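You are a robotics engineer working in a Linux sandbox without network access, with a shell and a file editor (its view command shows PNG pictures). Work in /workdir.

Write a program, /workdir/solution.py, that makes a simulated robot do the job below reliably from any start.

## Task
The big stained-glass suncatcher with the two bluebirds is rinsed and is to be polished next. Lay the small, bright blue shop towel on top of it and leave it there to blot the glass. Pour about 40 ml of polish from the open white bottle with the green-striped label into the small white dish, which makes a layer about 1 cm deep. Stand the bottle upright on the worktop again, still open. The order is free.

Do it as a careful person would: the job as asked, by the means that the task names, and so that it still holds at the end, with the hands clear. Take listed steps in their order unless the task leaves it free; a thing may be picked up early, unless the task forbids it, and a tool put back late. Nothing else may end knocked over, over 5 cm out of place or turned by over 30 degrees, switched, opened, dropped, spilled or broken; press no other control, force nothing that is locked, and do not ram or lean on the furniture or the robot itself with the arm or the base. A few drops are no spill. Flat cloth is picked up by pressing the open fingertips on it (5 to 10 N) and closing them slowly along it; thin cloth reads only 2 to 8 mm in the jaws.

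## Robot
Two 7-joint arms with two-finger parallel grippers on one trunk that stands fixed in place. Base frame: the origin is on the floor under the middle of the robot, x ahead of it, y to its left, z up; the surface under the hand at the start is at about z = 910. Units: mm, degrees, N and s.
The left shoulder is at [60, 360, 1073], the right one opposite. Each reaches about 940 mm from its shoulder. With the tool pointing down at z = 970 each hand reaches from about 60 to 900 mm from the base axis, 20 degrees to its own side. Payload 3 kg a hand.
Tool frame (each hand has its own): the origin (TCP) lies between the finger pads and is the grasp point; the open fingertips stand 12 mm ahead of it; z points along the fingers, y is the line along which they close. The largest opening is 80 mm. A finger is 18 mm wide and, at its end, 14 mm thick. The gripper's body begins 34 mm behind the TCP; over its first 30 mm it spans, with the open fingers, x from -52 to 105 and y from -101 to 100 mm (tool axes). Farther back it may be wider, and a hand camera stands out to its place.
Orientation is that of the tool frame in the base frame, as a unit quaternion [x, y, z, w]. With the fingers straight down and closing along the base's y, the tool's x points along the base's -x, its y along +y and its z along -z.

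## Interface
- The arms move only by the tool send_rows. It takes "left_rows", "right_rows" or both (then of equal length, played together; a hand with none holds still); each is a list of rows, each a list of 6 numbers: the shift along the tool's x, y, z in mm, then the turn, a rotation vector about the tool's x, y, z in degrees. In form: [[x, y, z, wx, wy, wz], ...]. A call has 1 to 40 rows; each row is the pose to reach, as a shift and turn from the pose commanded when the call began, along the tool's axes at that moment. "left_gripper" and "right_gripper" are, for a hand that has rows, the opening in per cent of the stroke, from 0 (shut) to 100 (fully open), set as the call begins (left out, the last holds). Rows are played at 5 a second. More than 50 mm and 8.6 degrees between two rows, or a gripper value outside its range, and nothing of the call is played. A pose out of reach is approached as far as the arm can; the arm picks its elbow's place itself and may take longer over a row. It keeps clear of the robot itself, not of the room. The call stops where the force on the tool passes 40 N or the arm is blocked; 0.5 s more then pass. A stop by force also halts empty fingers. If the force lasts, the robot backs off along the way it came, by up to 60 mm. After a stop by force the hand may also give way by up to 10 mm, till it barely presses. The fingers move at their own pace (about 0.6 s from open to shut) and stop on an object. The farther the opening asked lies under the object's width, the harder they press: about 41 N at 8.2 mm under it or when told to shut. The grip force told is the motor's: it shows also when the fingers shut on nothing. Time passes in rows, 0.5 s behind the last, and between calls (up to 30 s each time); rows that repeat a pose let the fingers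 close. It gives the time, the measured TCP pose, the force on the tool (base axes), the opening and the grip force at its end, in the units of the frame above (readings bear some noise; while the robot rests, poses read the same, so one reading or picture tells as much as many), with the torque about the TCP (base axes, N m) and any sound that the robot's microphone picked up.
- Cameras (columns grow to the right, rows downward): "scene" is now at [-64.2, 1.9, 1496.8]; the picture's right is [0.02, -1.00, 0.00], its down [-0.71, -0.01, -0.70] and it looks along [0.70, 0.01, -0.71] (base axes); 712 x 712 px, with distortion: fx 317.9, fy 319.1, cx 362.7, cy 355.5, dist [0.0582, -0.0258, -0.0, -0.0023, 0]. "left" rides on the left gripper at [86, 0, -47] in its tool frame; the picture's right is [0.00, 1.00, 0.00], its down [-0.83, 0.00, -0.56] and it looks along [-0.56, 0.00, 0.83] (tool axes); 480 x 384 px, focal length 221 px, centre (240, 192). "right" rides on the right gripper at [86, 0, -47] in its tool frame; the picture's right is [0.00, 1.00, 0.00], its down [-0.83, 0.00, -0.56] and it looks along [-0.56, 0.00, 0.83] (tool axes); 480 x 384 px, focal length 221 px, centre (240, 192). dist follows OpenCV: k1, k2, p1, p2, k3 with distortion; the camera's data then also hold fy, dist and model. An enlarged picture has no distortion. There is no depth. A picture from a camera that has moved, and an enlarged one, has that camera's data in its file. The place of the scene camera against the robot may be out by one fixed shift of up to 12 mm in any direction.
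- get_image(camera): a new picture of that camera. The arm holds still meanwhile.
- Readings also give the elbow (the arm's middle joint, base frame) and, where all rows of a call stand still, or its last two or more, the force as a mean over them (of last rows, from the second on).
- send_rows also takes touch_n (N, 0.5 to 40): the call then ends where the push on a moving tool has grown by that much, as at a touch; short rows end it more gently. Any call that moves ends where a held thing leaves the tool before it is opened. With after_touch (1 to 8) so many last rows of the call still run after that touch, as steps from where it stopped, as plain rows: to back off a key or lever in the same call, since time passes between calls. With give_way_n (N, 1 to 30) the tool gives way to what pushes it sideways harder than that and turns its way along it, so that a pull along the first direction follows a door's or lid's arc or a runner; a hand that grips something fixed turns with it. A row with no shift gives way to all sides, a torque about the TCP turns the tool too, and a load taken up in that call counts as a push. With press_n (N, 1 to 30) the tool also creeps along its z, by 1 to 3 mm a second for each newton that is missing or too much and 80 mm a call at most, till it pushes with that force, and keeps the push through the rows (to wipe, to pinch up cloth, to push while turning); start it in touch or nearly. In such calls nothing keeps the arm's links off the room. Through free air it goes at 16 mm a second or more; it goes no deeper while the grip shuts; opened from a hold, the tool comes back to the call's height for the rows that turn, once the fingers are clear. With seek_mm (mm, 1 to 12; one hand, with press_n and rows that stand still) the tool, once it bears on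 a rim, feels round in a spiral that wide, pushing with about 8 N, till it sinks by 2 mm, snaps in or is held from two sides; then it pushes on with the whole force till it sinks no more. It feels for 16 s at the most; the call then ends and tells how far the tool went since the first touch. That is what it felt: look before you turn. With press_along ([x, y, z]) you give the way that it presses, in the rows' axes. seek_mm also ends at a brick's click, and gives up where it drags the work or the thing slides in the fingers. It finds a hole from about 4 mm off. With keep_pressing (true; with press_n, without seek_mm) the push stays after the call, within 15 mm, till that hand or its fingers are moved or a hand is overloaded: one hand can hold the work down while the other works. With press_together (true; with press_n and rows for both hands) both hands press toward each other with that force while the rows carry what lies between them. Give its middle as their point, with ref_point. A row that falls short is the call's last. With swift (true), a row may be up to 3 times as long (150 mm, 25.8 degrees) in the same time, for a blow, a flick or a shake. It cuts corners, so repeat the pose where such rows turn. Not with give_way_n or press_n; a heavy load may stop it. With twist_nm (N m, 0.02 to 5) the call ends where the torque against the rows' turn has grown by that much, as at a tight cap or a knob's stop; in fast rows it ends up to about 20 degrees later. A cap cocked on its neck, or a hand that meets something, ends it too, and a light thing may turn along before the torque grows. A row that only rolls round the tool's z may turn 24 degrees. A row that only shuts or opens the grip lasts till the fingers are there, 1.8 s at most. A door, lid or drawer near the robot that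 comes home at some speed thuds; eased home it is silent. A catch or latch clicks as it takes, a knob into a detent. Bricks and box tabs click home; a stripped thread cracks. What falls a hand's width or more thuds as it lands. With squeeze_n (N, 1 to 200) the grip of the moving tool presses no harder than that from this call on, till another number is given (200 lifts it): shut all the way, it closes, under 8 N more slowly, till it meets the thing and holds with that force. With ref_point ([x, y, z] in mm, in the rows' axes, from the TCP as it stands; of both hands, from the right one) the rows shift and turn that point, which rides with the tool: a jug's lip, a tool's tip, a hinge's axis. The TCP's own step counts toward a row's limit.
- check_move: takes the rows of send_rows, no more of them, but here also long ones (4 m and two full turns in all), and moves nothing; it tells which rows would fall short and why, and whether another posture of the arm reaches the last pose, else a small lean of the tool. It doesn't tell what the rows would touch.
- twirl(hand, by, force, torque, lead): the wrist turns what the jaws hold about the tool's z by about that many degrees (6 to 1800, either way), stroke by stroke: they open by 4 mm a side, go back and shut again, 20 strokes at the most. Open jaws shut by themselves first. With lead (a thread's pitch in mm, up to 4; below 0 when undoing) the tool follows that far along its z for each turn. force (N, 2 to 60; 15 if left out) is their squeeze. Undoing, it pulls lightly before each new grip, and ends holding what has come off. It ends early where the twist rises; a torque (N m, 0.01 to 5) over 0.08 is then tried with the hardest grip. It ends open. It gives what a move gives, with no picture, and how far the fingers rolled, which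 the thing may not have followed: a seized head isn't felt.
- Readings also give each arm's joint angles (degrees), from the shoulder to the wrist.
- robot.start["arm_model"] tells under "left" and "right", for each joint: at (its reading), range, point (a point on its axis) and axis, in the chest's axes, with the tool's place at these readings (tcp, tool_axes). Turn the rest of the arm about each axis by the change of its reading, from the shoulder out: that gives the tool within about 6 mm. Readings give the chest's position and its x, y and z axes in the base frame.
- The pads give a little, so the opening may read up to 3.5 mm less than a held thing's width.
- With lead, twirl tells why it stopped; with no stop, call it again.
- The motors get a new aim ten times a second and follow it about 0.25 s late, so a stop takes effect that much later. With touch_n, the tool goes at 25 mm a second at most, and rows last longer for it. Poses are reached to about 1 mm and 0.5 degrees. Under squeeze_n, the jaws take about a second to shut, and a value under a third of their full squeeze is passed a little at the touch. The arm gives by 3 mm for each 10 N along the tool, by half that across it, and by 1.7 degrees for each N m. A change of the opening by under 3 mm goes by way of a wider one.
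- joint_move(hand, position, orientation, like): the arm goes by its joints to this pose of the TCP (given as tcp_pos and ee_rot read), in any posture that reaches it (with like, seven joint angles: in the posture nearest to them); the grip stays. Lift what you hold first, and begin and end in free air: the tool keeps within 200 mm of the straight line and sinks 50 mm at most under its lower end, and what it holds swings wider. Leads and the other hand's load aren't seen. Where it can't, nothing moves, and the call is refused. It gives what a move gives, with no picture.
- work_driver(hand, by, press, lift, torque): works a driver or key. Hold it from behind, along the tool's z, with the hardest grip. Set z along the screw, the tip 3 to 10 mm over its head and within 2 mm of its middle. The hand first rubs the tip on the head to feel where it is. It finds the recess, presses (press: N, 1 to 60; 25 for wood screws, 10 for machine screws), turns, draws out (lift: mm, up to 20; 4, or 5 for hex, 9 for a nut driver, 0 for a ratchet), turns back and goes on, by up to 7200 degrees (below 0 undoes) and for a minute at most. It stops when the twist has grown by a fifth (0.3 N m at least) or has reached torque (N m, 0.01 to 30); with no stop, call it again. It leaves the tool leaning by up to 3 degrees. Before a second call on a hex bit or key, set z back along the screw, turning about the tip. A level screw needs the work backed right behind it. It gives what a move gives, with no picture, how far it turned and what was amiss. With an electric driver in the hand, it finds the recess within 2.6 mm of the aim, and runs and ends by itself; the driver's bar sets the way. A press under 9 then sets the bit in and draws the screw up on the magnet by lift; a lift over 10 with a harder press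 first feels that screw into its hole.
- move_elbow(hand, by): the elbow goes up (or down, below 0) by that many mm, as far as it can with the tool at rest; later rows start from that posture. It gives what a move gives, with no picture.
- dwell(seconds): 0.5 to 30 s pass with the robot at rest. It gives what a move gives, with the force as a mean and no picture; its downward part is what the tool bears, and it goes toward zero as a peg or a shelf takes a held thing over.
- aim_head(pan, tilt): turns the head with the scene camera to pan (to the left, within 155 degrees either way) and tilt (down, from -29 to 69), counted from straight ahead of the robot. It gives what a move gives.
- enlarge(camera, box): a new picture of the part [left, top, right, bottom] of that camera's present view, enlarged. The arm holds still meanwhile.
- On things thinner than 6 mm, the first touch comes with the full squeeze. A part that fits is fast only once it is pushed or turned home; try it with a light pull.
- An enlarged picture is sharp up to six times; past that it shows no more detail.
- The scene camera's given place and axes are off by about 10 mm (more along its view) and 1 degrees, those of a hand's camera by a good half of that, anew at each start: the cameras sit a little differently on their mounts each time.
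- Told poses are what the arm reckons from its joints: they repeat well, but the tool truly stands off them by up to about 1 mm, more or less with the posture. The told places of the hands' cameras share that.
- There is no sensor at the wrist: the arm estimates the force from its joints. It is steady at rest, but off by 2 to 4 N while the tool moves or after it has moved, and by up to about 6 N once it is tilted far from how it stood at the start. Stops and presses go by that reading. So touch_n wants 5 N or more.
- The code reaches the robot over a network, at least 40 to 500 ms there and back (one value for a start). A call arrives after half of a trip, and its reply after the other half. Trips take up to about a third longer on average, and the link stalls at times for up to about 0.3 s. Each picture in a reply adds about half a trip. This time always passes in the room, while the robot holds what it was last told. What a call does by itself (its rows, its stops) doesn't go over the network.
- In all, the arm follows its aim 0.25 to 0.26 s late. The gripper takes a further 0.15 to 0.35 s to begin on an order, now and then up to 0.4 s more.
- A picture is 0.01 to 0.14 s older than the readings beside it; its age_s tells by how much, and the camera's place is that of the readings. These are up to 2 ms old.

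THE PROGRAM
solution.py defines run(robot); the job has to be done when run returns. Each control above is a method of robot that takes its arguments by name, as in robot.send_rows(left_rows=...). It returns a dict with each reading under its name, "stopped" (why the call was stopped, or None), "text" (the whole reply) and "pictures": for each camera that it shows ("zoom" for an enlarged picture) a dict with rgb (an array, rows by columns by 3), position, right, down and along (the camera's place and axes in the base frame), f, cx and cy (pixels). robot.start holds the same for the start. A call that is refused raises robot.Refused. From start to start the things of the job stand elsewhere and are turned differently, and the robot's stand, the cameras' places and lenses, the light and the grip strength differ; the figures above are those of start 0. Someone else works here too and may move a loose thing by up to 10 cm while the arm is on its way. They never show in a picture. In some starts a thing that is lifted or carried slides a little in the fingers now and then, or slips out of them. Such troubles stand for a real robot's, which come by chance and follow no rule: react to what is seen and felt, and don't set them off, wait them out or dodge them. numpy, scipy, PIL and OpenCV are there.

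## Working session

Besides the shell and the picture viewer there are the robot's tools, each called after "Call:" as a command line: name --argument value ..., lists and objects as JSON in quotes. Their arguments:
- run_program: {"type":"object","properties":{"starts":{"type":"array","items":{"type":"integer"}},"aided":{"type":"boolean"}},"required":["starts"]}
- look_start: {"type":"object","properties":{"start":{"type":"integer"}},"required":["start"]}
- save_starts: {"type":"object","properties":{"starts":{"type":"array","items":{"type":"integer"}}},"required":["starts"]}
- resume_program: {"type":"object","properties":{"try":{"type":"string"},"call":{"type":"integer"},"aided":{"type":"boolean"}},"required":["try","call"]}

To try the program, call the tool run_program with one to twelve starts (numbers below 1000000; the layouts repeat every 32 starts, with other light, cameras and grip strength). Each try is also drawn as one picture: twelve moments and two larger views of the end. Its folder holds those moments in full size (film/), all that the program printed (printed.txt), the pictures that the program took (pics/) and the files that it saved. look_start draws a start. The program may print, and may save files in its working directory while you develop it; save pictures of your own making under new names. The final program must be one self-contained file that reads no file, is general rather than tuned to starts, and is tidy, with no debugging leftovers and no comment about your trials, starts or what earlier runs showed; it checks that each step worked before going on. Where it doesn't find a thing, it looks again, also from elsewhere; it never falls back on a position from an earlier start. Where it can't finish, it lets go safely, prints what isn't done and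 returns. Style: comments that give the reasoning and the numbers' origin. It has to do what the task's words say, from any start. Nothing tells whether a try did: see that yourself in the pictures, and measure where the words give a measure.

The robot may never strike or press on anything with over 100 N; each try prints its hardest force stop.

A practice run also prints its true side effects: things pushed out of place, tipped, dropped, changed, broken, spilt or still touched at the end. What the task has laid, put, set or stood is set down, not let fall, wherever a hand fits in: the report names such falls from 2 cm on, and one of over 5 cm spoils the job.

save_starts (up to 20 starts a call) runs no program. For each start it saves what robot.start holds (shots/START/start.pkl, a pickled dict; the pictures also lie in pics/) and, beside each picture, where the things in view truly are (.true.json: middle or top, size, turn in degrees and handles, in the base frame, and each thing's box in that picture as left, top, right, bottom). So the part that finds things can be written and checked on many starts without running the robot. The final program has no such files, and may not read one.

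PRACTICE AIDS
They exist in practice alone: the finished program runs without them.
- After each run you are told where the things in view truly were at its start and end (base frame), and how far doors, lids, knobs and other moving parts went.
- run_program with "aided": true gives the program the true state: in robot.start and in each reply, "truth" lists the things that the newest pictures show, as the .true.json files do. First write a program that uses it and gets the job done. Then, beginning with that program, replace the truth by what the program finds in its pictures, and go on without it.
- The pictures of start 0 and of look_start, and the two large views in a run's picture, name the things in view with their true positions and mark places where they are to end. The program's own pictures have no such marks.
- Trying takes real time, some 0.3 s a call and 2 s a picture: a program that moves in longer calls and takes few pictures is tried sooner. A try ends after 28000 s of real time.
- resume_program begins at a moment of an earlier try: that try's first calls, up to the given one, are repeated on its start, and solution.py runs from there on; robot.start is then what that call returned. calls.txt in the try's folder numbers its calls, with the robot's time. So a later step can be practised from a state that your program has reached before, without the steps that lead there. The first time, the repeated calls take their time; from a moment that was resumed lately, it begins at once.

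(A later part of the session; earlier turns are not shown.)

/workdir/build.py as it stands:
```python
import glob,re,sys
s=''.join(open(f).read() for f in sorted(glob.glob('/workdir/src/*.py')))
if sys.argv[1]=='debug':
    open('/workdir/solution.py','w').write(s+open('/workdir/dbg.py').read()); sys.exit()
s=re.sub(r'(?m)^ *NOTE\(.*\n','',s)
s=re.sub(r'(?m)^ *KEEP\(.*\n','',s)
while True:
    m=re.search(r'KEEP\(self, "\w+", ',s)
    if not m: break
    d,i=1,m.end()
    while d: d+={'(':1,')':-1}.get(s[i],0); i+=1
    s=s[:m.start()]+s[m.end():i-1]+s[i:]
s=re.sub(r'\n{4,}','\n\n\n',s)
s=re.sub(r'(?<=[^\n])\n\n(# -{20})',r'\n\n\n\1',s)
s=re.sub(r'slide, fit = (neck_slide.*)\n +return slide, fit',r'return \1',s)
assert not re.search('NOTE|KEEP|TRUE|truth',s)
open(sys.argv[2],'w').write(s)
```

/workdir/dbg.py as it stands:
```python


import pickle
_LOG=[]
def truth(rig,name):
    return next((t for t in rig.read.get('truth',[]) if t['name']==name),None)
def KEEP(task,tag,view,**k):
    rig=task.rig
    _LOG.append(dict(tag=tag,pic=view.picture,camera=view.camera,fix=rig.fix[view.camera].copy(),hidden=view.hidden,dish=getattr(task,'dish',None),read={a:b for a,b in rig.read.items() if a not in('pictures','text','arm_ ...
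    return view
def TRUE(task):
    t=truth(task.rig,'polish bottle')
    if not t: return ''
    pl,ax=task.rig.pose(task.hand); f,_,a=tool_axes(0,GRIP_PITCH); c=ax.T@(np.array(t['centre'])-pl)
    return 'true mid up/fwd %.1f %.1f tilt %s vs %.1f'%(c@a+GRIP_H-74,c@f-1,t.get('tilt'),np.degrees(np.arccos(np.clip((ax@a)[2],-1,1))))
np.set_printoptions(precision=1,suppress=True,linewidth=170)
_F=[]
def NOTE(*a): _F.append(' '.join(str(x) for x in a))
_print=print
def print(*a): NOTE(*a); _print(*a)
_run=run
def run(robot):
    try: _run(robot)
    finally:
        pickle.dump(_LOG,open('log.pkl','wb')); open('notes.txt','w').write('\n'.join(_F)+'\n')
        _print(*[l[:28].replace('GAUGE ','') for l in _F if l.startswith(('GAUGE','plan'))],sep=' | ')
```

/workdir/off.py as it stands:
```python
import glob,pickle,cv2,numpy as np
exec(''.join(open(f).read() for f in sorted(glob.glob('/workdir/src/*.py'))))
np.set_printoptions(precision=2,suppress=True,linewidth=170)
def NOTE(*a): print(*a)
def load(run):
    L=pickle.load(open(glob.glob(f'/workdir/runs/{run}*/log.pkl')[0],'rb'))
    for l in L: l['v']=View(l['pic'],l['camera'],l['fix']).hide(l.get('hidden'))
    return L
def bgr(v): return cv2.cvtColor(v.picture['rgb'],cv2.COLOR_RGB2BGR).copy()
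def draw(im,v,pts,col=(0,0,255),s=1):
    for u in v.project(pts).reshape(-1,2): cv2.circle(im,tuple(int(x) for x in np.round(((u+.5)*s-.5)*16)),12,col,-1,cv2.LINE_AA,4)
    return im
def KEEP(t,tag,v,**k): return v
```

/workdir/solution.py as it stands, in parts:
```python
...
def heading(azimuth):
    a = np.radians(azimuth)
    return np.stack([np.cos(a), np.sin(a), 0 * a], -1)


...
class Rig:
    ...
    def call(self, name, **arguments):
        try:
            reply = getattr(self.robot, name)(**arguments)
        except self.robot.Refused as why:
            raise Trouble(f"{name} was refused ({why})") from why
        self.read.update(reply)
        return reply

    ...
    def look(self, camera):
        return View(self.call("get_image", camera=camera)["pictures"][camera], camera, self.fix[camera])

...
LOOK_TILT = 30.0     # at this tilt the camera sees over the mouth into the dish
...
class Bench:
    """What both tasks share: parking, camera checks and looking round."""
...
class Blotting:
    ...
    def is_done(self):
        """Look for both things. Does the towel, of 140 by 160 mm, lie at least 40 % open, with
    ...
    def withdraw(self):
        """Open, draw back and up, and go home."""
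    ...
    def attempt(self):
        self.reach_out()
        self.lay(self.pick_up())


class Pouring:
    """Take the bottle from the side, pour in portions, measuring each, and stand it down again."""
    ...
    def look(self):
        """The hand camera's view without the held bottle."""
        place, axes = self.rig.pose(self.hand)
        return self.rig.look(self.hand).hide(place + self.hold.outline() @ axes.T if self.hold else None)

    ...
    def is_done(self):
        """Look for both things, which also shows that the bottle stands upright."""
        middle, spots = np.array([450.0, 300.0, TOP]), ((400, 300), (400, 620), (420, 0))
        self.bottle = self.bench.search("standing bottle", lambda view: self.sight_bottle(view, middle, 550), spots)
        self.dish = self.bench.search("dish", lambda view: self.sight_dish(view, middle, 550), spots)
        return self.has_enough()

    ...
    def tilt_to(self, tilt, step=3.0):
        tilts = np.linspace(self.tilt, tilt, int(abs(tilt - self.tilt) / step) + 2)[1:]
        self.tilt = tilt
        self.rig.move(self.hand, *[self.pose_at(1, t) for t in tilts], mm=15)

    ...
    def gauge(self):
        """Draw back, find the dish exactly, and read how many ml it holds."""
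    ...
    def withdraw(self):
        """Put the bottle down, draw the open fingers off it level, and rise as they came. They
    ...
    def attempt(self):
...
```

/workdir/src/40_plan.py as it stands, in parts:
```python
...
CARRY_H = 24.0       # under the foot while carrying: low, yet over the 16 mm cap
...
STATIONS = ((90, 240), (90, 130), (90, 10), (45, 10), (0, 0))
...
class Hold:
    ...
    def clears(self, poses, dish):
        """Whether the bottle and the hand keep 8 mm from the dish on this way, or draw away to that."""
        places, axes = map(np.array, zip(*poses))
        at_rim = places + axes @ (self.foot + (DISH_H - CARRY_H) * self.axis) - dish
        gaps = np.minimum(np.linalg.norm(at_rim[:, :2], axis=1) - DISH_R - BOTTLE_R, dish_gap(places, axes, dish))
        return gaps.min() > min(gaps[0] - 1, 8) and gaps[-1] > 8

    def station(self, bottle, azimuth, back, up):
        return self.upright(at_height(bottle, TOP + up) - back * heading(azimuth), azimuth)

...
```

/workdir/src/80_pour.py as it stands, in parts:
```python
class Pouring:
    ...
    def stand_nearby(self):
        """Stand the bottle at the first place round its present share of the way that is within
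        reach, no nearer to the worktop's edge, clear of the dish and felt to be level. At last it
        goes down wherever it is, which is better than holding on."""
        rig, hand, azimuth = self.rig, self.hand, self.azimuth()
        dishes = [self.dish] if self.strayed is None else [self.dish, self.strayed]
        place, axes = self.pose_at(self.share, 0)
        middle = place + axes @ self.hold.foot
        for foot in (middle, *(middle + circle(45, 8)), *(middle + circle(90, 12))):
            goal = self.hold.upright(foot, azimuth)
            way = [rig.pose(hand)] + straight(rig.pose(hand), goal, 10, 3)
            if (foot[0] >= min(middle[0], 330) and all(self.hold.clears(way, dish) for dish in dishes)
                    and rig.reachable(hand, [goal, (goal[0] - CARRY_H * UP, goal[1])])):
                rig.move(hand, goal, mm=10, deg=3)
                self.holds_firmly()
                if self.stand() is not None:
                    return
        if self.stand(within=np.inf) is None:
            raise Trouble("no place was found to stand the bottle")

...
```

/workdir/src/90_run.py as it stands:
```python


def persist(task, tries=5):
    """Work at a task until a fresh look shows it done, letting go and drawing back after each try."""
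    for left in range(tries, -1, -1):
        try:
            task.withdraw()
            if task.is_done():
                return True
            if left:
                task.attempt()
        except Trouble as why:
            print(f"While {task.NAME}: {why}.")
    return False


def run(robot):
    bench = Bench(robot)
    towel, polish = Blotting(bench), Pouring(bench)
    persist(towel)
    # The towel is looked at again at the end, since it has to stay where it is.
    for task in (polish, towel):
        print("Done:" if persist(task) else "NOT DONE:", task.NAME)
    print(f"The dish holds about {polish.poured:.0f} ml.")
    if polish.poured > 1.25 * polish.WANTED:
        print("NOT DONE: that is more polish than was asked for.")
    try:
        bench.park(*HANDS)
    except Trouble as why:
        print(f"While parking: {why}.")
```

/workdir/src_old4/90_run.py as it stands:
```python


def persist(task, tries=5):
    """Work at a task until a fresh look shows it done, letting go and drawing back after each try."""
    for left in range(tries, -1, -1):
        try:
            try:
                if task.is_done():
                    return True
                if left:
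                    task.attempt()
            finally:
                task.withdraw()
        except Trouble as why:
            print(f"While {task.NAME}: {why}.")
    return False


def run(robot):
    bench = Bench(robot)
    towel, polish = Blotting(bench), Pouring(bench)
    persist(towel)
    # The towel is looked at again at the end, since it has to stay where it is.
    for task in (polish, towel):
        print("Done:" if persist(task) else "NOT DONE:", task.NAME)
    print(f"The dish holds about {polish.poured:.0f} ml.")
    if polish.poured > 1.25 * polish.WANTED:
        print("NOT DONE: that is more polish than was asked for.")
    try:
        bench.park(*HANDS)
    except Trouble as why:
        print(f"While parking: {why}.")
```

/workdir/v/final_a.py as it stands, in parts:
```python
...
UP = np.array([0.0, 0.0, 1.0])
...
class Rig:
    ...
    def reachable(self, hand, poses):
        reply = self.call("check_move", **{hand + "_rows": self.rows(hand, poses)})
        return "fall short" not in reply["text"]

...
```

```bash
cd /workdir && for s in 170 163 42; do echo == $s; grep -n -A9 'INJ dish' runs/030_start$s/notes.txt | cut -c1-170; done; grep -c . runs/030_start170/calls.txt; grep -h "^sight" runs/030_start170/notes.txt | tail -20
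```

```text
== 170
46:INJ dish at gauge -78 [363.2 427.  910. ] [339.2 351.1 910. ]
47-While pouring the polish and standing the bottle up again: the dish is not where it was.
48-slide [-0.1 -0.4 -0.4] 0.84 51.5 
49-down 0.0 [-1.8, 3.9, 0.4] 
50-stood [442.6 291.1 910. ]
51-While pouring the polish and standing the bottle up again: the right hand did not reach its pose.
52-While pouring the polish and standing the bottle up again: the right hand did not reach its pose.
53-sight scene (26.0, 148.0) [440.7 291.4 910. ] 0.85
54-sight scene (45.0, 46.0) [338.7 349.6 910. ] 0.75
55-plan 0.84 right 132.0 150.0 [30.4 33.5 10.1 67.5 69.2 89.3 79.3]
== 163
40:INJ dish at gauge -45 [367.  444.1 910. ] [367.2 356.3 910. ]
41-While pouring the polish and standing the bottle up again: the dish is not where it was.
42-slide [-0.5  0.5  0.6] 0.83 50.0 
43-down -0.1 [-0.9, -0.1, 1.2] 
44-stood [463.8 346.8 910. ]
45-While pouring the polish and standing the bottle up again: the right hand did not reach its pose.
46-sight scene (26.0, 148.0) [461.9 348.3 910. ] 0.73
47-sight scene (45.0, 46.0) [367.3 356.4 910. ] 0.75
48-plan 0.78 right 117.0 135.0 [ 58.1  29.8 -22.7  75.3  88.4  78.6  79.5]
49-sight right (26.0, 148.0) [464.1 347.9 910. ] 0.7
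== 42
31:INJ dish at gauge -52 [327.4 422.8 910. ] [338.2 350.2 910. ]
32-While pouring the polish and standing the bottle up again: the dish is not where it was.
33-slide [-0.7  0.4 -0.2] 0.85 51.4 
34-down 0.3 [1.5, -0.6, 3.1] 
35-stood [406.8 286.8 910. ]
36-While pouring the polish and standing the bottle up again: the right hand did not reach its pose.
37-sight scene (26.0, 148.0) [405.2 286.9 910. ] 0.89
38-sight scene (45.0, 46.0) [338.1 349.9 910. ] 0.76
39-plan 0.84 right 132.0 150.0 [31.  26.3 10.5 78.3 70.6 86.8 76.3]
40-sight right (26.0, 148.0) [407.3 286.9 910. ] 0.65
320
sight scene (45.0, 46.0) [338.9 350.  910. ] 0.76
sight right (45.0, 46.0) [338.8 351.2 910. ] 0.67
sight right (45.0, 46.0) [339.  351.1 910. ] 0.67
sight scene (26.0, 148.0) [440.7 291.4 910. ] 0.85
sight scene (45.0, 46.0) [338.7 349.6 910. ] 0.75
sight right (26.0, 148.0) [443.2 292.  910. ] 0.65
sight right (26.0, 148.0) [442.9 291.9 910. ] 0.75
sight right (26.0, 148.0) [442.3 291.9 910. ] 0.82
sight right (26.0, 148.0) [442.3 291.9 910. ] 0.7
sight scene (45.0, 46.0) [338.9 350.1 910. ] 0.75
sight right (45.0, 46.0) [338.9 351.2 910. ] 0.68
sight right (45.0, 46.0) [338.7 351.5 910. ] 0.67
sight right (45.0, 46.0) [338.8 351.2 910. ] 0.68
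sight right (45.0, 46.0) [338.9 351.3 910. ] 0.66
sight right (26.0, 148.0) [417.6 306.3 910. ] 0.59
sight right (45.0, 46.0) [339.  351.2 910. ] 0.66
sight right (45.0, 46.0) [338.9 351.3 910. ] 0.66
sight scene (45.0, 46.0) [338.7 349.6 910. ] 0.71
sight scene (26.0, 148.0) [442.  291.9 910. ] 0.85
sight scene (45.0, 46.0) [338.7 349.6 910. ] 0.7
```

View /workdir/runs/030_start170/film.png

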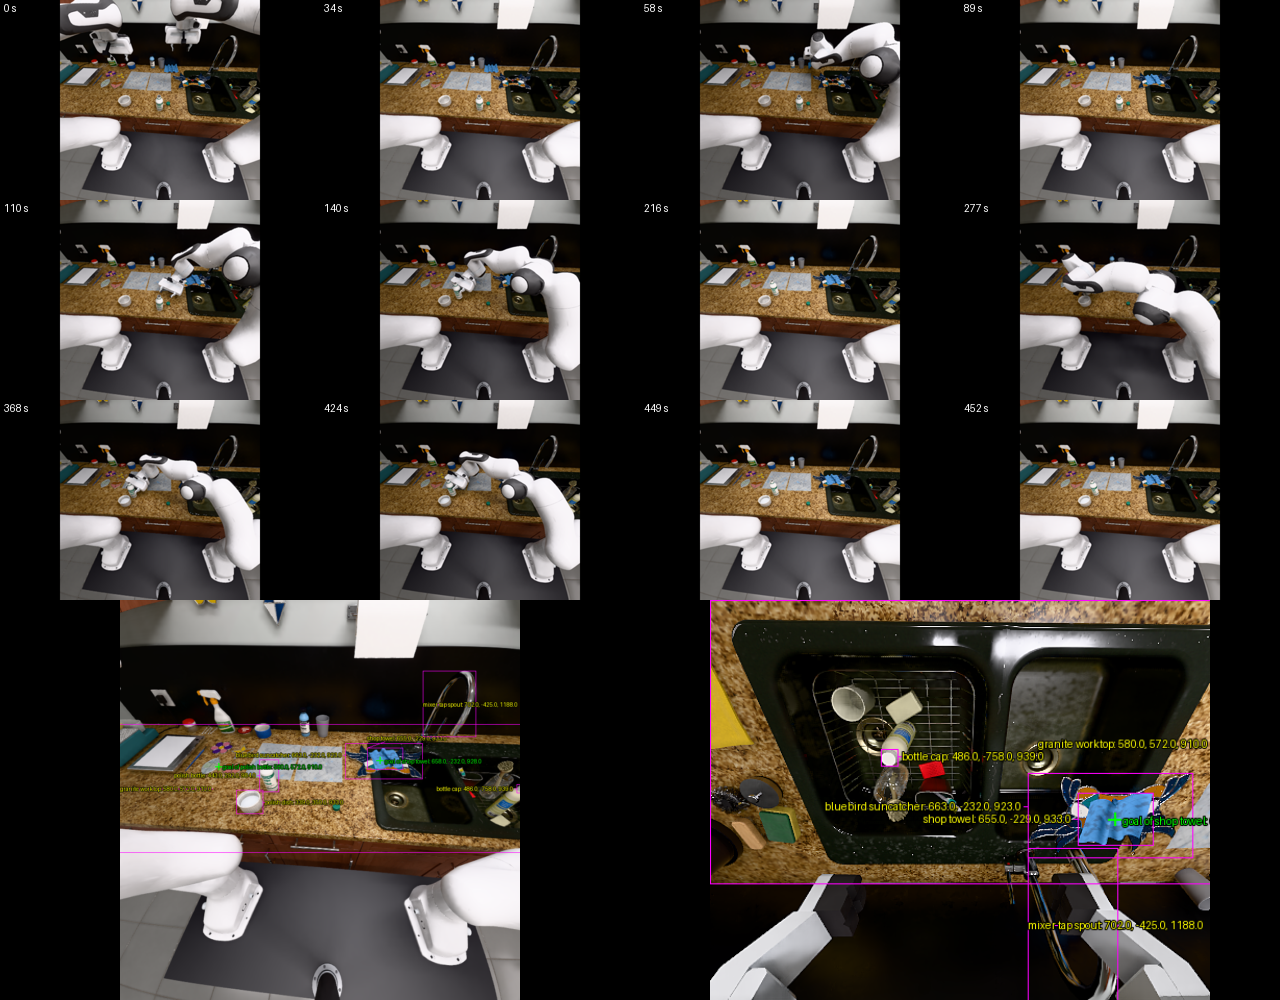

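```bash
cd /workdir && python - <<'E'
def sub(f,a,b):
    s=open(f).read(); assert s.count(a)==1,(f,a,s.count(a)); open(f,'w').write(s.replace(a,b))
sub('src/80_pour.py','''            if (foot[0] >= min(middle[0], 330) and all(self.hold.clears(way, dish) for dish in dishes)
                    and rig.reachable(hand, [goal, (goal[0] - CARRY_H * UP, goal[1])])):
''','''            way_out = [self.hold.station(foot, azimuth, *station) for station in STATIONS[::-1]]
            if (foot[0] >= min(middle[0], 330) and all(self.hold.clears(way, dish) for dish in dishes)
                    and rig.reachable(hand, [goal] + way_out)):
''')
sub('src/90_run.py','tries=5','tries=6')
E
cat t27.py; python - <<'E'
import pickle,glob
for f in sorted(glob.glob('/workdir/runs/*/log.pkl')):
    try: L=pickle.load(open(f,'rb'))
    except Exception as e: continue
    for l in L[::-1]:
        tr=l.get('read',{}).get('truth') if isinstance(l,dict) else None
        if tr:
            t=[x for x in tr if x['name'] in('polish dish','polish bottle')]
            if len(t)==2: print(f,t); raise SystemExit
E
```

```text
from off import *
import off,sys
off.NOTE=lambda *a:None
def strip(v,d):
    h=np.arange(30,0,-0.1); wall=DISH_INNER_R*heading(azimuth_of(d-v.place)+np.arange(-100,100.1,0.45))
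    im=cv2.cvtColor(np.nan_to_num(v.sample(v.rgb,d+wall+h[:,None,None]*UP)).astype(np.uint8),cv2.COLOR_RGB2BGR)
    for z in (DISH_FLOOR,DISH_FLOOR+polish_depth(v,d)): im[int((30-z)*10),::10]=(0,0,255)
    return im
ims=[]
for run in sys.argv[1:]:
    run,_,k=run.partition(':')
    e=[e for e in load(run) if e['tag']=='near'][int(k or -1)]; ims.append(strip(e['v'],settle(e['v'],RIM_EDGES,e['dish'],6)[0]))
while len(ims)%3: ims.append(ims[0]*0)
cv2.imwrite('v/holds.png',np.vstack([np.hstack(ims[k:k+3]) for k in range(0,len(ims),3)]))
/workdir/runs/013_start9/log.pkl [{'name': 'polish bottle', 'centre': [493.0, 253.0, 984.0], 'size': [52.0, 52.0, 148.0], 'yaw': -56.0, 'tilt': 0, 'foot_top_z': [910.0, 1058.0]}, {'name': 'polish dish', 'centre': [467.0, 368.0, 933.0], 'size': [90.0, 88.0, 46.0], 'yaw': -35.0, 'tilt': 0, 'foot_top_z': [910.0, 956.0]}]
```

```bash
cd /workdir && python t27.py 030_start170 030_start177 030_start163 030_start45 030_start42 030_start56 030_start170:0 030_start163:0 030_start177:2 && python - <<'E'
from off import *
ims=[]
for r in ('030_start170','030_start177','030_start163','030_start45','030_start42','030_start56'):
    e=[e for e in load(r) if e['tag']=='near'][-1]; ims.append(cv2.resize(bgr(e['v']),(445,445)))
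a=cv2.imread('v/holds.png'); b=np.vstack([np.hstack(ims[:3]),np.hstack(ims[3:])]); cv2.imwrite('v/holds.png',np.vstack([a[:,:1335],b]))
E
```

```text
(no output)
```

View /workdir/v/holds.png

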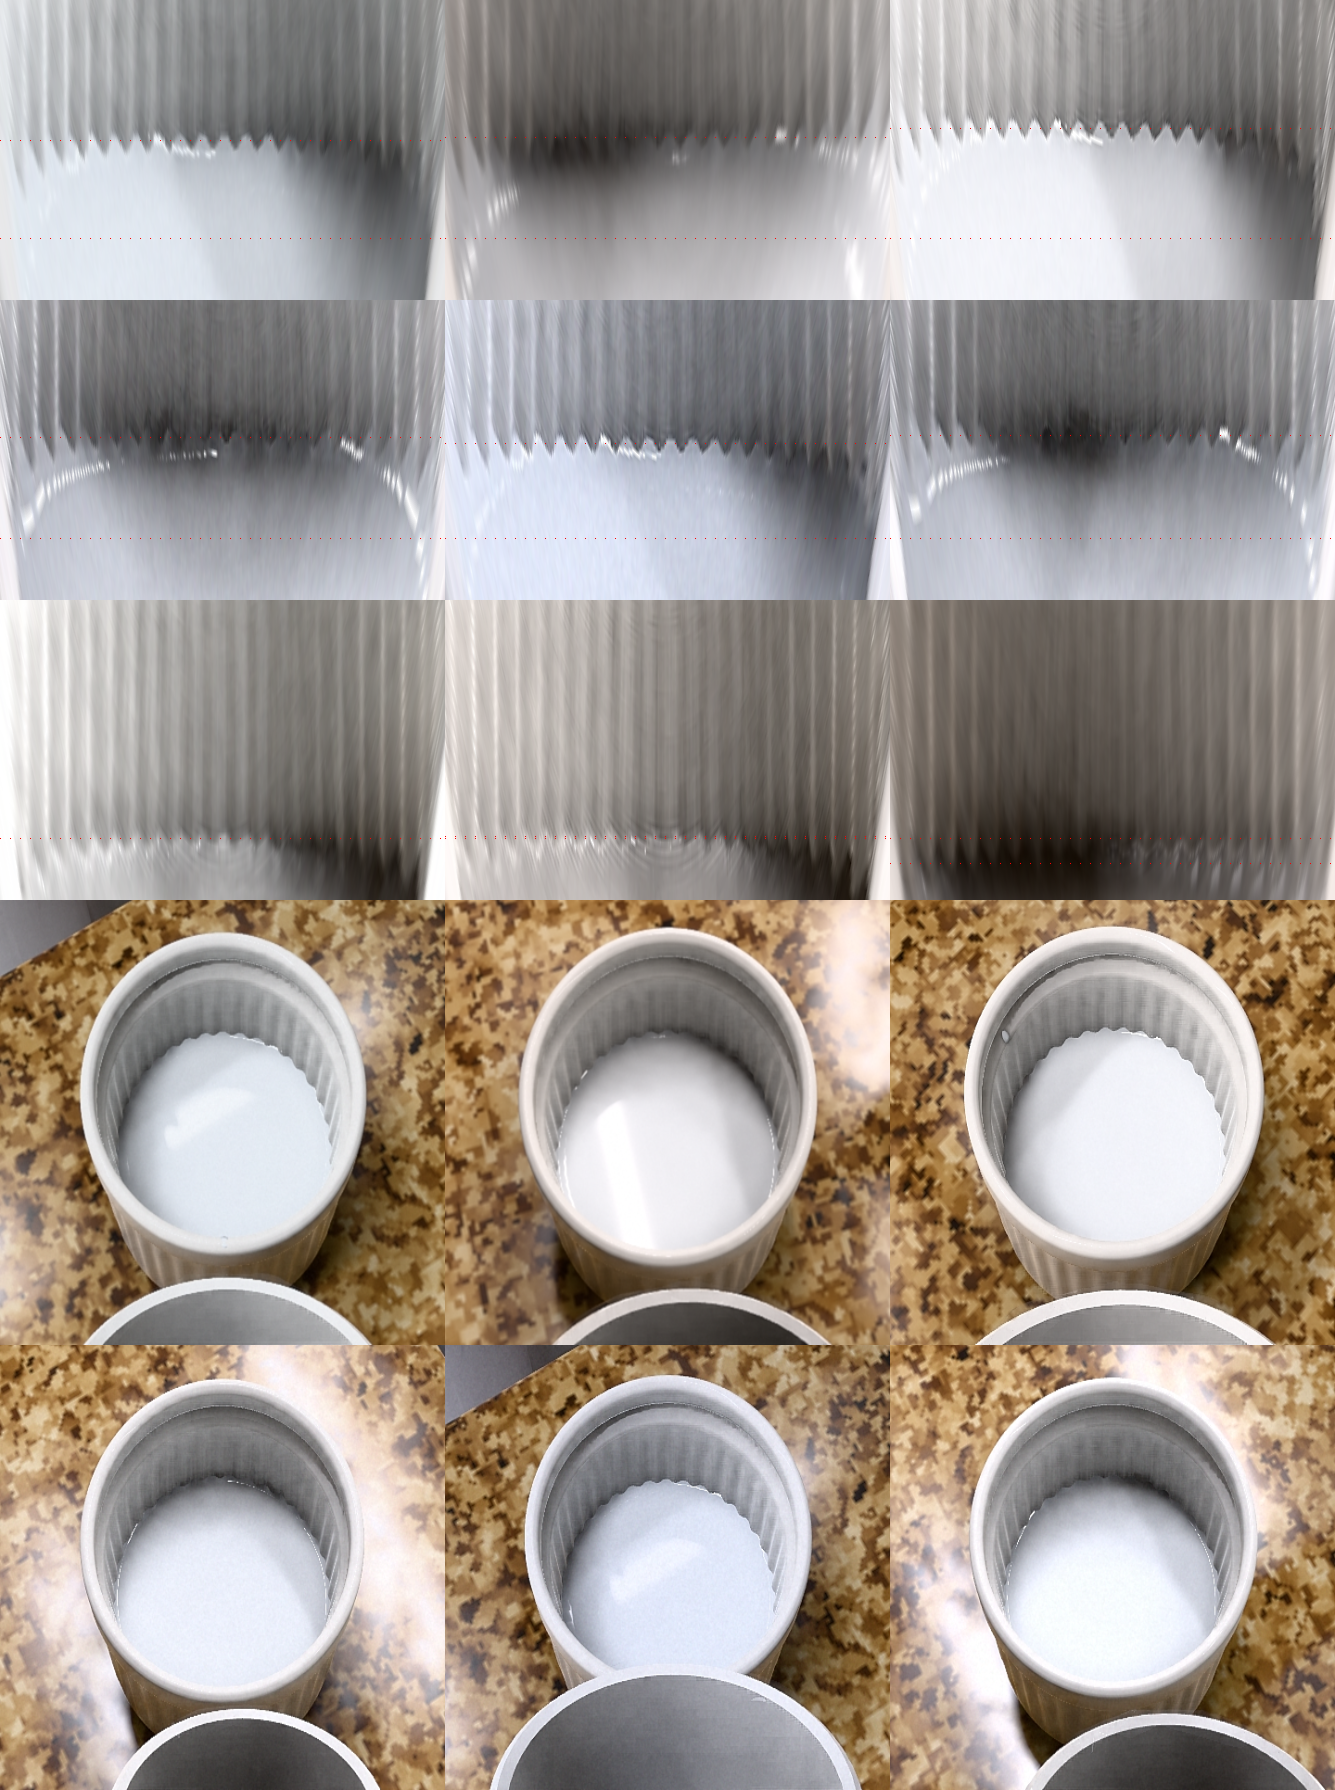

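```bash
cd /workdir && cat > t47.py <<'E'
from off import *
import os,re
# (a) weight
D=[]
for d in sorted(glob.glob('runs/0[23]*')):
    if not os.path.exists(d+'/log.pkl') or not os.path.exists(d+'/notes.txt'): continue
    try: L=[l for l in pickle.load(open(d+'/log.pkl','rb')) if l['tag']=='near']
    except Exception as e: continue
    N=open(d+'/notes.txt').read().split('\n')
    g=[float(x.split()[1]) for x in N if re.match(r'GAUGE [\d.]+$',x)]
    if len(g)!=len(L): continue
    print(d[5:],' '.join(f"{a:.0f}:{l['read'][l['camera']+'_wrist_force'][2]:.1f}" for a,l in zip(g,L)), '|', [x[9:] for x in N if x.startswith('GAUGE at')])
# (b) bottle
z=np.arange(1.5,148,0.25)
for name,prof in (('smooth',np.interp(z,[0,100,108,116,124,129,148],[24.6,24.6,23.5,20,14.5,11.2,11.2])),('cone',np.interp(z,[0,105,130,148],[24.6,24.6,11.2,11.2]))):
  out=[]
  for th in (80,82,84,85,86.5,88,89,90,91,92):
    t=np.radians(th)
    # height of point (x toward lip side, z) = z cos t - x sin t ; below lip if < 148 cos t - 11.2 sin t
    x0=np.clip((z*np.cos(t)-(148*np.cos(t)-11.2*np.sin(t)))/np.sin(t)/prof,-1,1)
    A=prof**2*(np.arccos(x0)-x0*np.sqrt(1-x0**2)); out.append((th,round(A.sum()*0.25/1000,1)))
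  print(name,out,'full',(np.pi*prof**2).sum()*.25/1000)
E
python t47.py
```

```text
021_start33 0:-0.9 0:0.5 23:0.8 37:-0.9 | ['82.0', '86.5', '88.7']
021_start35 2:-1.3 2:-2.5 22:-1.1 37:-0.5 40:-1.5 | ['82.0', '86.5', '88.8', '89.0']
021_start39 1:0.5 0:-1.4 22:0.4 23:1.0 22:0.1 28:0.4 31:0.3 39:0.6 | ['82.0', '86.5', '86.5', '86.5', '86.5', '87.9', '89.0']
022_start40 0:-2.0 0:-1.6 20:-1.1 36:-2.3 38:-1.7 | ['82.0', '86.5', '89.1', '89.3']
022_start42 0:-0.4 0:-0.8 0:-1.4 24:-1.0 24:0.1 37:-0.8 | ['82.0', '86.5', '88.6']
022_start44 0:3.0 0:3.1 20:1.3 37:1.6 | ['82.0', '86.5', '89.1']
022_start45  | []
022_start46 0:-3.9 0:0.9 19:0.4 37:-1.4 | ['82.0', '86.5', '89.2']
022_start48 0:-3.0 0:-2.4 20:-1.9 39:-3.1 | ['82.0', '86.5', '89.1']
023_start27 0:-1.0 0:-0.3 19:0.3 37:-1.5 36:-0.4 36:-0.3 37:0.5 | ['82.0', '86.5', '89.2', '89.2', '90.0', '90.8']
023_start31 0:1.1 0:0.7 1:-0.1 13:0.7 18:0.7 33:2.3 37:1.3 32:0.1 44:2.2 | ['82.0', '86.5', '86.5', '86.5', '89.4', '90.2', '90.3', '91.1']
023_start45 0:-3.2 0:-0.9 7:-1.5 46:-1.8 | ['82.0', '86.5', '91.0']
024_start51 0:0.2 0:0.5 0:-1.1 17:0.1 40:0.3 | ['82.0 True', '82.0 True', '86.5 True', '89.8 True']
024_start53 0:-4.1 0:-5.7 15:-3.5 36:-3.9 | ['82.0 True', '86.5 True', '90.1 True']
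024_start56 0:-1.0 0:-2.3 13:-2.1 47:-0.4 | ['82.0 True', '86.5 True', '90.3 True']
024_start60 0:-1.3 0:0.4 0:-0.4 10:-1.0 36:1.3 41:0.1 | ['82.0 True', '82.0 True', '86.5 True', '90.7 True', '91.4 True']
024_start61 0:-1.4 0:-0.8 17:0.2 44:-0.4 | ['82.0 True', '86.5 True', '89.8 True']
024_start77 0:-0.6 0:0.4 0:-2.2 0:-2.0 16:-0.8 40:-0.3 | ['82.0 True', '82.0 True', '82.0 True', '86.5 True', '89.9 True']
025_start100 0:-2.2 0:-3.3 21:-2.5 38:-1.8 | ['82.0 True', '86.5 True', '89.1 True']
025_start101 2:-1.2 2:-0.4 24:0.5 37:0.2 | ['82.0 True', '86.5 True', '88.7 True']
025_start102 1:-1.0 1:-1.8 19:-0.8 40:-2.0 | ['82.0 True', '86.5 True', '89.4 True']
025_start105 2:-0.2 1:-0.3 23:-0.4 39:-1.1 | ['82.0 True', '86.5 True', '88.8 True']
025_start107 1:-2.7 2:-2.1 23:-0.8 44:-3.5 | ['82.0 True', '86.5 True', '88.8 True']
025_start111 0:-1.8 0:-1.1 18:-1.7 42:-1.7 | ['82.0 True', '86.5 True', '89.6 True']
025_start113 0:-1.9 1:-2.8 20:-1.9 41:-1.5 | ['82.0 True', '86.5 True', '89.3 True']
025_start114 1:-3.0 2:-2.2 21:-2.2 40:-2.6 | ['82.0 True', '86.5 True', '89.1 True']
025_start116 1:0.7 0:-0.3 22:2.3 40:1.4 | ['82.0 True', '86.5 True', '89.0 True']
025_start118 1:0.5 2:0.1 20:1.0 43:0.3 | ['82.0 True', '86.5 True', '89.3 True']
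025_start96 0:-0.2 0:-1.3 23:-0.2 40:-0.3 | ['82.0 True', '86.5 True', '88.9 True']
025_start98 0:-2.0 1:-0.8 13:-2.6 44:-1.9 | ['82.0 True', '86.5 True', '90.2 True']
027_start132 1:-1.2 0:3.9 0:-2.4 30:-2.1 41:-1.8 | ['82.0 True', '82.0 True', '82.0 True', '83.4 True']
027_start135 0:-2.9 0:-3.3 45:-2.6 | ['82.0 True', '86.5 True']
027_start144 0:1.7 1:0.9 11:0.5 11:1.8 17:0.2 42:1.5 | ['82.0 True', '82.0 True', '82.0 True', '86.0 True', '89.2 True']
027_start152 0:0.0 0:0.3 22:0.4 37:1.2 | ['82.0 True', '86.5 True', '89.0 True']
028_start132 0:-2.2 0:-1.9 25:-0.4 38:-2.3 | ['82.0 True', '86.5 True', '88.6 True']
028_start144 1:2.1 1:1.3 14:1.5 42:2.5 | ['82.0 True', '86.5 True', '90.1 True']
028_start61 0:0.1 0:0.2 23:-0.3 36:-0.7 | ['82.0 True', '86.5 True', '88.9 True']
028_start77 0:-2.3 0:-0.3 14:-0.6 44:0.4 | ['82.0 True', '86.5 True', '90.1 True']
smooth [(80, np.float64(134.8)), (82, np.float64(117.2)), (84, np.float64(99.3)), (85, np.float64(90.3)), (86.5, np.float64(77.1)), (88, np.float64(64.1)), (89, np.float64(55.8)), (90, np.float64(47.7)), (91, np.float64(40.0)), (92, np.float64(32.6))] full 231.5453518745146
cone [(80, np.float64(134.3)), (82, np.float64(116.7)), (84, np.float64(98.8)), (85, np.float64(89.9)), (86.5, np.float64(76.7)), (88, np.float64(63.8)), (89, np.float64(55.4)), (90, np.float64(47.3)), (91, np.float64(39.6)), (92, np.float64(32.3))] full 230.3929482971067
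```

```bash
cd /workdir && cat > inj3.py <<'E'

# calibration experiment: optionally dose as usual, then empty the bottle beside the dish
def _exp(robot):
    bench=Bench(robot); p=Pouring(bench)
    p.is_done()
    if not DOSE: p.dose=p.gauge
    p.attempt()
    print('depth mm',p.poured/p.ML_PER_MM,'tilt',p.next_tilt)
    dish=p.dish.copy()
    p.dish=dish+110*heading(p.pour+90)
    p.tilt_to(LOOK_TILT+0.1); p.tilt_to(75); p.tilt_to(102,step=0.5)
    p.rig.call('dwell',seconds=25); p.rig.look(p.hand)
    p.tilt_to(LOOK_TILT,step=2); p.dish=dish; p.gauge()
    print('depth mm',p.poured/p.ML_PER_MM)
    p.withdraw()
_run=_exp
E
python build.py debug && cat inj3.py >> solution.py && echo "DOSE=False" >> solution.py
```

```text
(no output)
```

Call:
run_program --starts '[45]' --aided true

```text
start 45: the program ran to its end; ended at 212 s after 146 calls; force stops 0; side effects: spilled 98 ml or g; spilled 6 ml, which were soaked up; something was spilt; picture: runs/031_start45/film.png
truly, at the start (base frame, mm): shop towel middle [911.0, -14.0, 919.0], its own corners [[841.0, 64.0, 916.0], [846.0, -98.0, 922.0], [984.0, -77.0, 937.0], [981.0, 60.0, 925.0]], 82% lying open; bluebird suncatcher middle [713.0, -232.0, 923.0], turned -88.0 degrees; polish bottle middle [477.0, 48.0, 984.0], turned 171.0 degrees; polish dish middle [408.0, 424.0, 933.0], turned -74.0 degrees; granite worktop top [630.0, 572.0, 910.0], turned -90.0 degrees; polish bottle cap middle [400.0, 0.0, 918.0], turned -90.0 degrees; stained paper towel middle [685.0, 95.0, 911.0], its own corners [[543.0, 205.0, 910.0], [549.0, -22.0, 911.0], [827.0, -15.0, 912.0], [821.0, 212.0, 911.0]], 100% lying open; heart suncatcher middle [593.0, 520.0, 912.0], turned -82.0 degrees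; stained paper towel middle [690.0, 332.0, 911.0], its own corners [[554.0, 449.0, 910.0], [548.0, 222.0, 910.0], [826.0, 214.0, 911.0], [832.0, 442.0, 910.0]], 100% lying open; mixer tap spout middle [752.0, -425.0, 1188.0], turned to 0.0 degrees (shut 0.0, open 60.0)
truly, at the end (base frame, mm): shop towel middle [911.0, -14.0, 919.0], its own corners [[841.0, 64.0, 916.0], [846.0, -98.0, 922.0], [984.0, -77.0, 937.0], [981.0, 60.0, 925.0]], 82% lying open; bluebird suncatcher middle [713.0, -232.0, 923.0], turned -88.0 degrees; polish bottle middle [477.0, 47.0, 984.0], turned 170.0 degrees; polish dish middle [408.0, 424.0, 933.0], turned -74.0 degrees; granite worktop top [630.0, 572.0, 910.0], turned -90.0 degrees; polish bottle cap middle [400.0, 0.0, 918.0], turned -90.0 degrees; stained paper towel middle [685.0, 95.0, 911.0], its own corners [[543.0, 205.0, 910.0], [549.0, -23.0, 911.0], [827.0, -15.0, 912.0], [821.0, 212.0, 911.0]], 100% lying open; stained paper towel middle [690.0, 332.0, 911.0], its own corners [[554.0, 450.0, 910.0], [548.0, 222.0, 910.0], [826.0, 214.0, 911.0], [832.0, 442.0, 910.0]], 100% lying open; bottle cap middle [536.0, -758.0, 939.0], turned -152.0 degrees; mixer tap spout middle [752.0, -425.0, 1188.0], turned to 0.0 degrees (shut 0.0, open 60.0); towel unit drawer middle [514.0, 80.0, 788.0], slid to 0.0 (shut 0.0, open 475.0)
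truly, parts that move: mixer tap spout turns from 0 (shut) to 60 (open) degrees: 0 at the start, 0 to 0 on the way, 0 at the end; towel unit drawer slides from 0 (shut) to 475 (open) mm: 0 at the start, 0 to 0 on the way, 0 at the end; supply unit drawer slides from 0 (shut) to 475 (open) mm: 0 at the start, 0 to 0 on the way, 0 at the end; spray trigger turns from 0 (shut) to 20 (open) degrees: -0 at the start, -0 to -0 on the way, -0 at the end
depth mm 0.0 tilt 82.0
depth mm 0.0
plan 0.71 left -120.0 -120.0 | 0.0 | 0.0
```

```bash
cd /workdir && python build.py debug && cat inj3.py >> solution.py && echo "DOSE=True" >> solution.py
```

```text
(no output)
```

Call:
run_program --starts '[45]' --aided true

```text
start 45: the program ran to its end; ended at 297 s after 244 calls; force stops 0; side effects: spilled 53 ml or g; something was spilt; picture: runs/032_start45/film.png
truly, at the start (base frame, mm): shop towel middle [911.0, -14.0, 919.0], its own corners [[841.0, 64.0, 916.0], [846.0, -98.0, 922.0], [984.0, -77.0, 937.0], [981.0, 60.0, 925.0]], 82% lying open; bluebird suncatcher middle [713.0, -232.0, 923.0], turned -88.0 degrees; polish bottle middle [477.0, 48.0, 984.0], turned 171.0 degrees; polish dish middle [408.0, 424.0, 933.0], turned -74.0 degrees; granite worktop top [630.0, 572.0, 910.0], turned -90.0 degrees; polish bottle cap middle [400.0, 0.0, 918.0], turned -90.0 degrees; stained paper towel middle [685.0, 95.0, 911.0], its own corners [[543.0, 205.0, 910.0], [549.0, -22.0, 911.0], [827.0, -15.0, 912.0], [821.0, 212.0, 911.0]], 100% lying open; heart suncatcher middle [593.0, 520.0, 912.0], turned -82.0 degrees; stained paper towel middle [690.0, 332.0, 911.0], its own corners [[554.0, 449.0, 910.0], [548.0, 222.0, 910.0],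 [826.0, 214.0, 911.0], [832.0, 442.0, 910.0]], 100% lying open; mixer tap spout middle [752.0, -425.0, 1188.0], turned to 0.0 degrees (shut 0.0, open 60.0)
truly, at the end (base frame, mm): shop towel middle [911.0, -14.0, 919.0], its own corners [[841.0, 64.0, 916.0], [846.0, -98.0, 922.0], [984.0, -77.0, 937.0], [981.0, 60.0, 925.0]], 82% lying open; bluebird suncatcher middle [713.0, -232.0, 923.0], turned -88.0 degrees; polish bottle middle [476.0, 48.0, 984.0], turned 170.0 degrees; polish dish middle [408.0, 424.0, 933.0], turned -74.0 degrees; granite worktop top [630.0, 572.0, 910.0], turned -90.0 degrees; polish bottle cap middle [400.0, 0.0, 918.0], turned -90.0 degrees; stained paper towel middle [685.0, 95.0, 911.0], its own corners [[543.0, 205.0, 910.0], [549.0, -22.0, 911.0], [827.0, -15.0, 912.0], [821.0, 212.0, 911.0]], 100% lying open; stained paper towel middle [690.0, 332.0, 911.0], its own corners [[554.0, 450.0, 910.0], [548.0, 222.0, 910.0], [826.0, 214.0, 911.0], [832.0, 442.0, 910.0]], 100% lying open; bottle cap middle [536.0, -758.0, 939.0], turned -152.0 degrees; mixer tap spout middle [752.0, -425.0, 1188.0], turned to 0.0 degrees (shut 0.0, open 60.0); towel unit drawer middle [514.0, 80.0, 788.0], slid to 0.0 (shut 0.0, open 475.0)
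truly, parts that move: mixer tap spout turns from 0 (shut) to 60 (open) degrees: 0 at the start, 0 to 0 on the way, 0 at the end; towel unit drawer slides from 0 (shut) to 475 (open) mm: 0 at the start, 0 to 0 on the way, 0 at the end; supply unit drawer slides from 0 (shut) to 475 (open) mm: 0 at the start, 0 to 0 on the way, 0 at the end; spray trigger turns from 0 (shut) to 20 (open) degrees: -0 at the start, -0 to -0 on the way, -0 at the end
depth mm 9.899999999999947 tilt 89.34931506849317
depth mm 9.999999999999947
plan 0.71 left -120.0 -120.0 | 0.0 | at 82.0 True | 0.0 | at 86.5 True | 19.2 | at 89.3 True | 39.6 | 40.0
```

```bash
cd /workdir && sed -i 's/p.dish=dish+110\*heading(p.pour+90)/p.dish=dish+110*heading(p.pour-90)+40*heading(p.pour+180)/' inj3.py && python build.py debug && cat inj3.py >> solution.py && echo "DOSE=False" >> solution.py
```

```text
(no output)
```

Call:
run_program --starts '[45,56]' --aided true

```text
start 45: the program ran to its end; ended at 213 s after 147 calls; force stops 0; side effects: spilled 103 ml or g; something was spilt; picture: runs/033_start45/film.png
truly, at the start (base frame, mm): shop towel middle [911.0, -14.0, 919.0], its own corners [[841.0, 64.0, 916.0], [846.0, -98.0, 922.0], [984.0, -77.0, 937.0], [981.0, 60.0, 925.0]], 82% lying open; bluebird suncatcher middle [713.0, -232.0, 923.0], turned -88.0 degrees; polish bottle middle [477.0, 48.0, 984.0], turned 171.0 degrees; polish dish middle [408.0, 424.0, 933.0], turned -74.0 degrees; granite worktop top [630.0, 572.0, 910.0], turned -90.0 degrees; polish bottle cap middle [400.0, 0.0, 918.0], turned -90.0 degrees; stained paper towel middle [685.0, 95.0, 911.0], its own corners [[543.0, 205.0, 910.0], [549.0, -22.0, 911.0], [827.0, -15.0, 912.0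], [821.0, 212.0, 911.0]], 100% lying open; heart suncatcher middle [593.0, 520.0, 912.0], turned -82.0 degrees; stained paper towel middle [690.0, 332.0, 911.0], its own corners [[554.0, 449.0, 910.0], [548.0, 222.0, 910.0], [826.0, 214.0, 911.0], [832.0, 442.0, 910.0]], 100% lying open; mixer tap spout middle [752.0, -425.0, 1188.0], turned to 0.0 degrees (shut 0.0, open 60.0)
truly, at the end (base frame, mm): shop towel middle [911.0, -14.0, 919.0], its own corners [[841.0, 64.0, 916.0], [846.0, -98.0, 922.0], [984.0, -77.0, 937.0], [981.0, 60.0, 925.0]], 82% lying open; bluebird suncatcher middle [713.0, -232.0, 923.0], turned -88.0 degrees; polish bottle middle [476.0, 47.0, 984.0], turned 170.0 degrees; polish dish middle [408.0, 424.0, 933.0], turned -74.0 degrees; granite worktop top [630.0, 572.0, 910.0], turned -90.0 degrees; polish bottle cap middle [400.0, 0.0, 918.0], turned -90.0 degrees; stained paper towel middle [685.0, 95.0, 911.0], its own corners [[543.0, 205.0, 910.0], [549.0, -22.0, 911.0], [827.0, -15.0, 912.0], [821.0, 212.0, 911.0]], 100% lying open; stained paper towel middle [690.0, 332.0, 911.0], its own corners [[554.0, 449.0, 910.0], [548.0, 222.0, 910.0], [826.0, 214.0, 911.0], [832.0, 442.0, 910.0]], 100% lying open; bottle cap middle [536.0, -758.0, 939.0], turned -152.0 degrees; mixer tap spout middle [752.0, -425.0, 1188.0], turned to 0.0 degrees (shut 0.0, open 60.0); towel unit drawer middle [514.0, 80.0, 788.0], slid to 0.0 (shut 0.0, open 475.0)
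truly, parts that move: mixer tap spout turns from 0 (shut) to 60 (open) degrees: 0 at the start, 0 to 0 on the way, 0 at the end; towel unit drawer slides from 0 (shut) to 475 (open) mm: 0 at the start, 0 to 0 on the way, 0 at the end; supply unit drawer slides from 0 (shut) to 475 (open) mm: 0 at the start, 0 to 0 on the way, 0 at the end; top tool unit drawer slides from 0 (shut) to 475 (open) mm: 0 at the start, 0 to 0 on the way, 0 at the end
depth mm 0.0 tilt 82.0
depth mm 0.0
plan 0.71 left -120.0 -120.0 | 0.0 | 0.0

start 56: the program ran to its end; ended at 228 s after 130 calls; force stops 0; side effects: spilled 103 ml or g; something was spilt; picture: runs/033_start56/film.png
truly, at the start (base frame, mm): shop towel middle [911.0, -64.0, 919.0], its own corners [[841.0, 14.0, 916.0], [846.0, -148.0, 922.0], [984.0, -127.0, 937.0], [981.0, 10.0, 925.0]], 82% lying open; bluebird suncatcher middle [713.0, -282.0, 923.0], turned -88.0 degrees; polish bottle middle [498.0, 129.0, 984.0], turned -107.0 degrees; polish dish middle [414.0, 428.0, 933.0], turned 8.0 degrees; granite worktop top [630.0, 522.0, 910.0], turned -90.0 degrees; fresh paper towel middle [877.0, -200.0, 1393.0], its own corners [[858.0, -87.0, 1289.0], [858.0, -313.0, 1289.0], [945.0, -313.0, 1446.0], [945.0, -87.0, 1446.0]], 42% lying open; mixer tap spout middle [752.0, -475.0, 1188.0], turned to 0.0 degrees (shut 0.0, open 60.0); polish bottle cap middle [400.0, -50.0, 918.0], turned -90.0 degrees; stained paper towel middle [685.0, 45.0, 911.0], its own corners [[543.0, 155.0, 910.0], [549.0, -72.0, 911.0], [827.0, -65.0, 912.0], [821.0, 162.0, 911.0]], 100% lying open; stained paper towel middle [690.0, 282.0, 911.0], its own corners [[554.0, 399.0, 910.0], [548.0, 172.0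, 910.0], [826.0, 164.0, 911.0], [832.0, 392.0, 910.0]], 100% lying open; heart suncatcher middle [593.0, 470.0, 912.0], turned -82.0 degrees
truly, at the end (base frame, mm): shop towel middle [911.0, -64.0, 919.0], its own corners [[841.0, 14.0, 916.0], [846.0, -148.0, 922.0], [984.0, -127.0, 937.0], [981.0, 10.0, 925.0]], 82% lying open; bluebird suncatcher middle [713.0, -282.0, 923.0], turned -88.0 degrees; polish bottle middle [498.0, 131.0, 984.0], turned -106.0 degrees; polish dish middle [414.0, 428.0, 933.0], turned 8.0 degrees; granite worktop top [630.0, 522.0, 910.0], turned -90.0 degrees; stained paper towel middle [690.0, 282.0, 911.0], its own corners [[554.0, 399.0, 910.0], [548.0, 172.0, 910.0], [826.0, 164.0, 911.0], [832.0, 392.0, 910.0]], 100% lying open; stained paper towel middle [685.0, 45.0, 911.0], its own corners [[543.0, 155.0, 910.0], [549.0, -72.0, 911.0], [827.0, -65.0, 912.0], [821.0, 162.0, 911.0]], 100% lying open; heart suncatcher middle [593.0, 470.0, 912.0], turned -82.0 degrees; mixer tap spout middle [752.0, -475.0, 1188.0], turned to 0.0 degrees (shut 0.0, open 60.0); patina bottle cap middle [935.0, 164.0, 1053.0], turned -100.0 degrees; polish bottle cap middle [400.0, -50.0, 918.0], turned -90.0 degrees
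truly, parts that move: mixer tap spout turns from 0 (shut) to 60 (open) degrees: 0 at the start, 0 to 0 on the way, 0 at the end; towel unit drawer slides from 0 (shut) to 475 (open) mm: 0 at the start, 0 to 0 on the way, 0 at the end; supply unit drawer slides from 0 (shut) to 475 (open) mm: 0 at the start, 0 to 0 on the way, 0 at the end; top tool unit drawer slides from 0 (shut) to 475 (open) mm: 0 at the start, 0 to 0 on the way, 0 at the end; grinder switch turns from -7 (shut) to 7 (open) degrees: -7 at the start, -7 to -7 on the way, -7 at the end
depth mm 0.0 tilt 82.0
depth mm 0.5999999999999801
plan 0.74 left -120.0 -120.0 | 0.0 | 2.4
```

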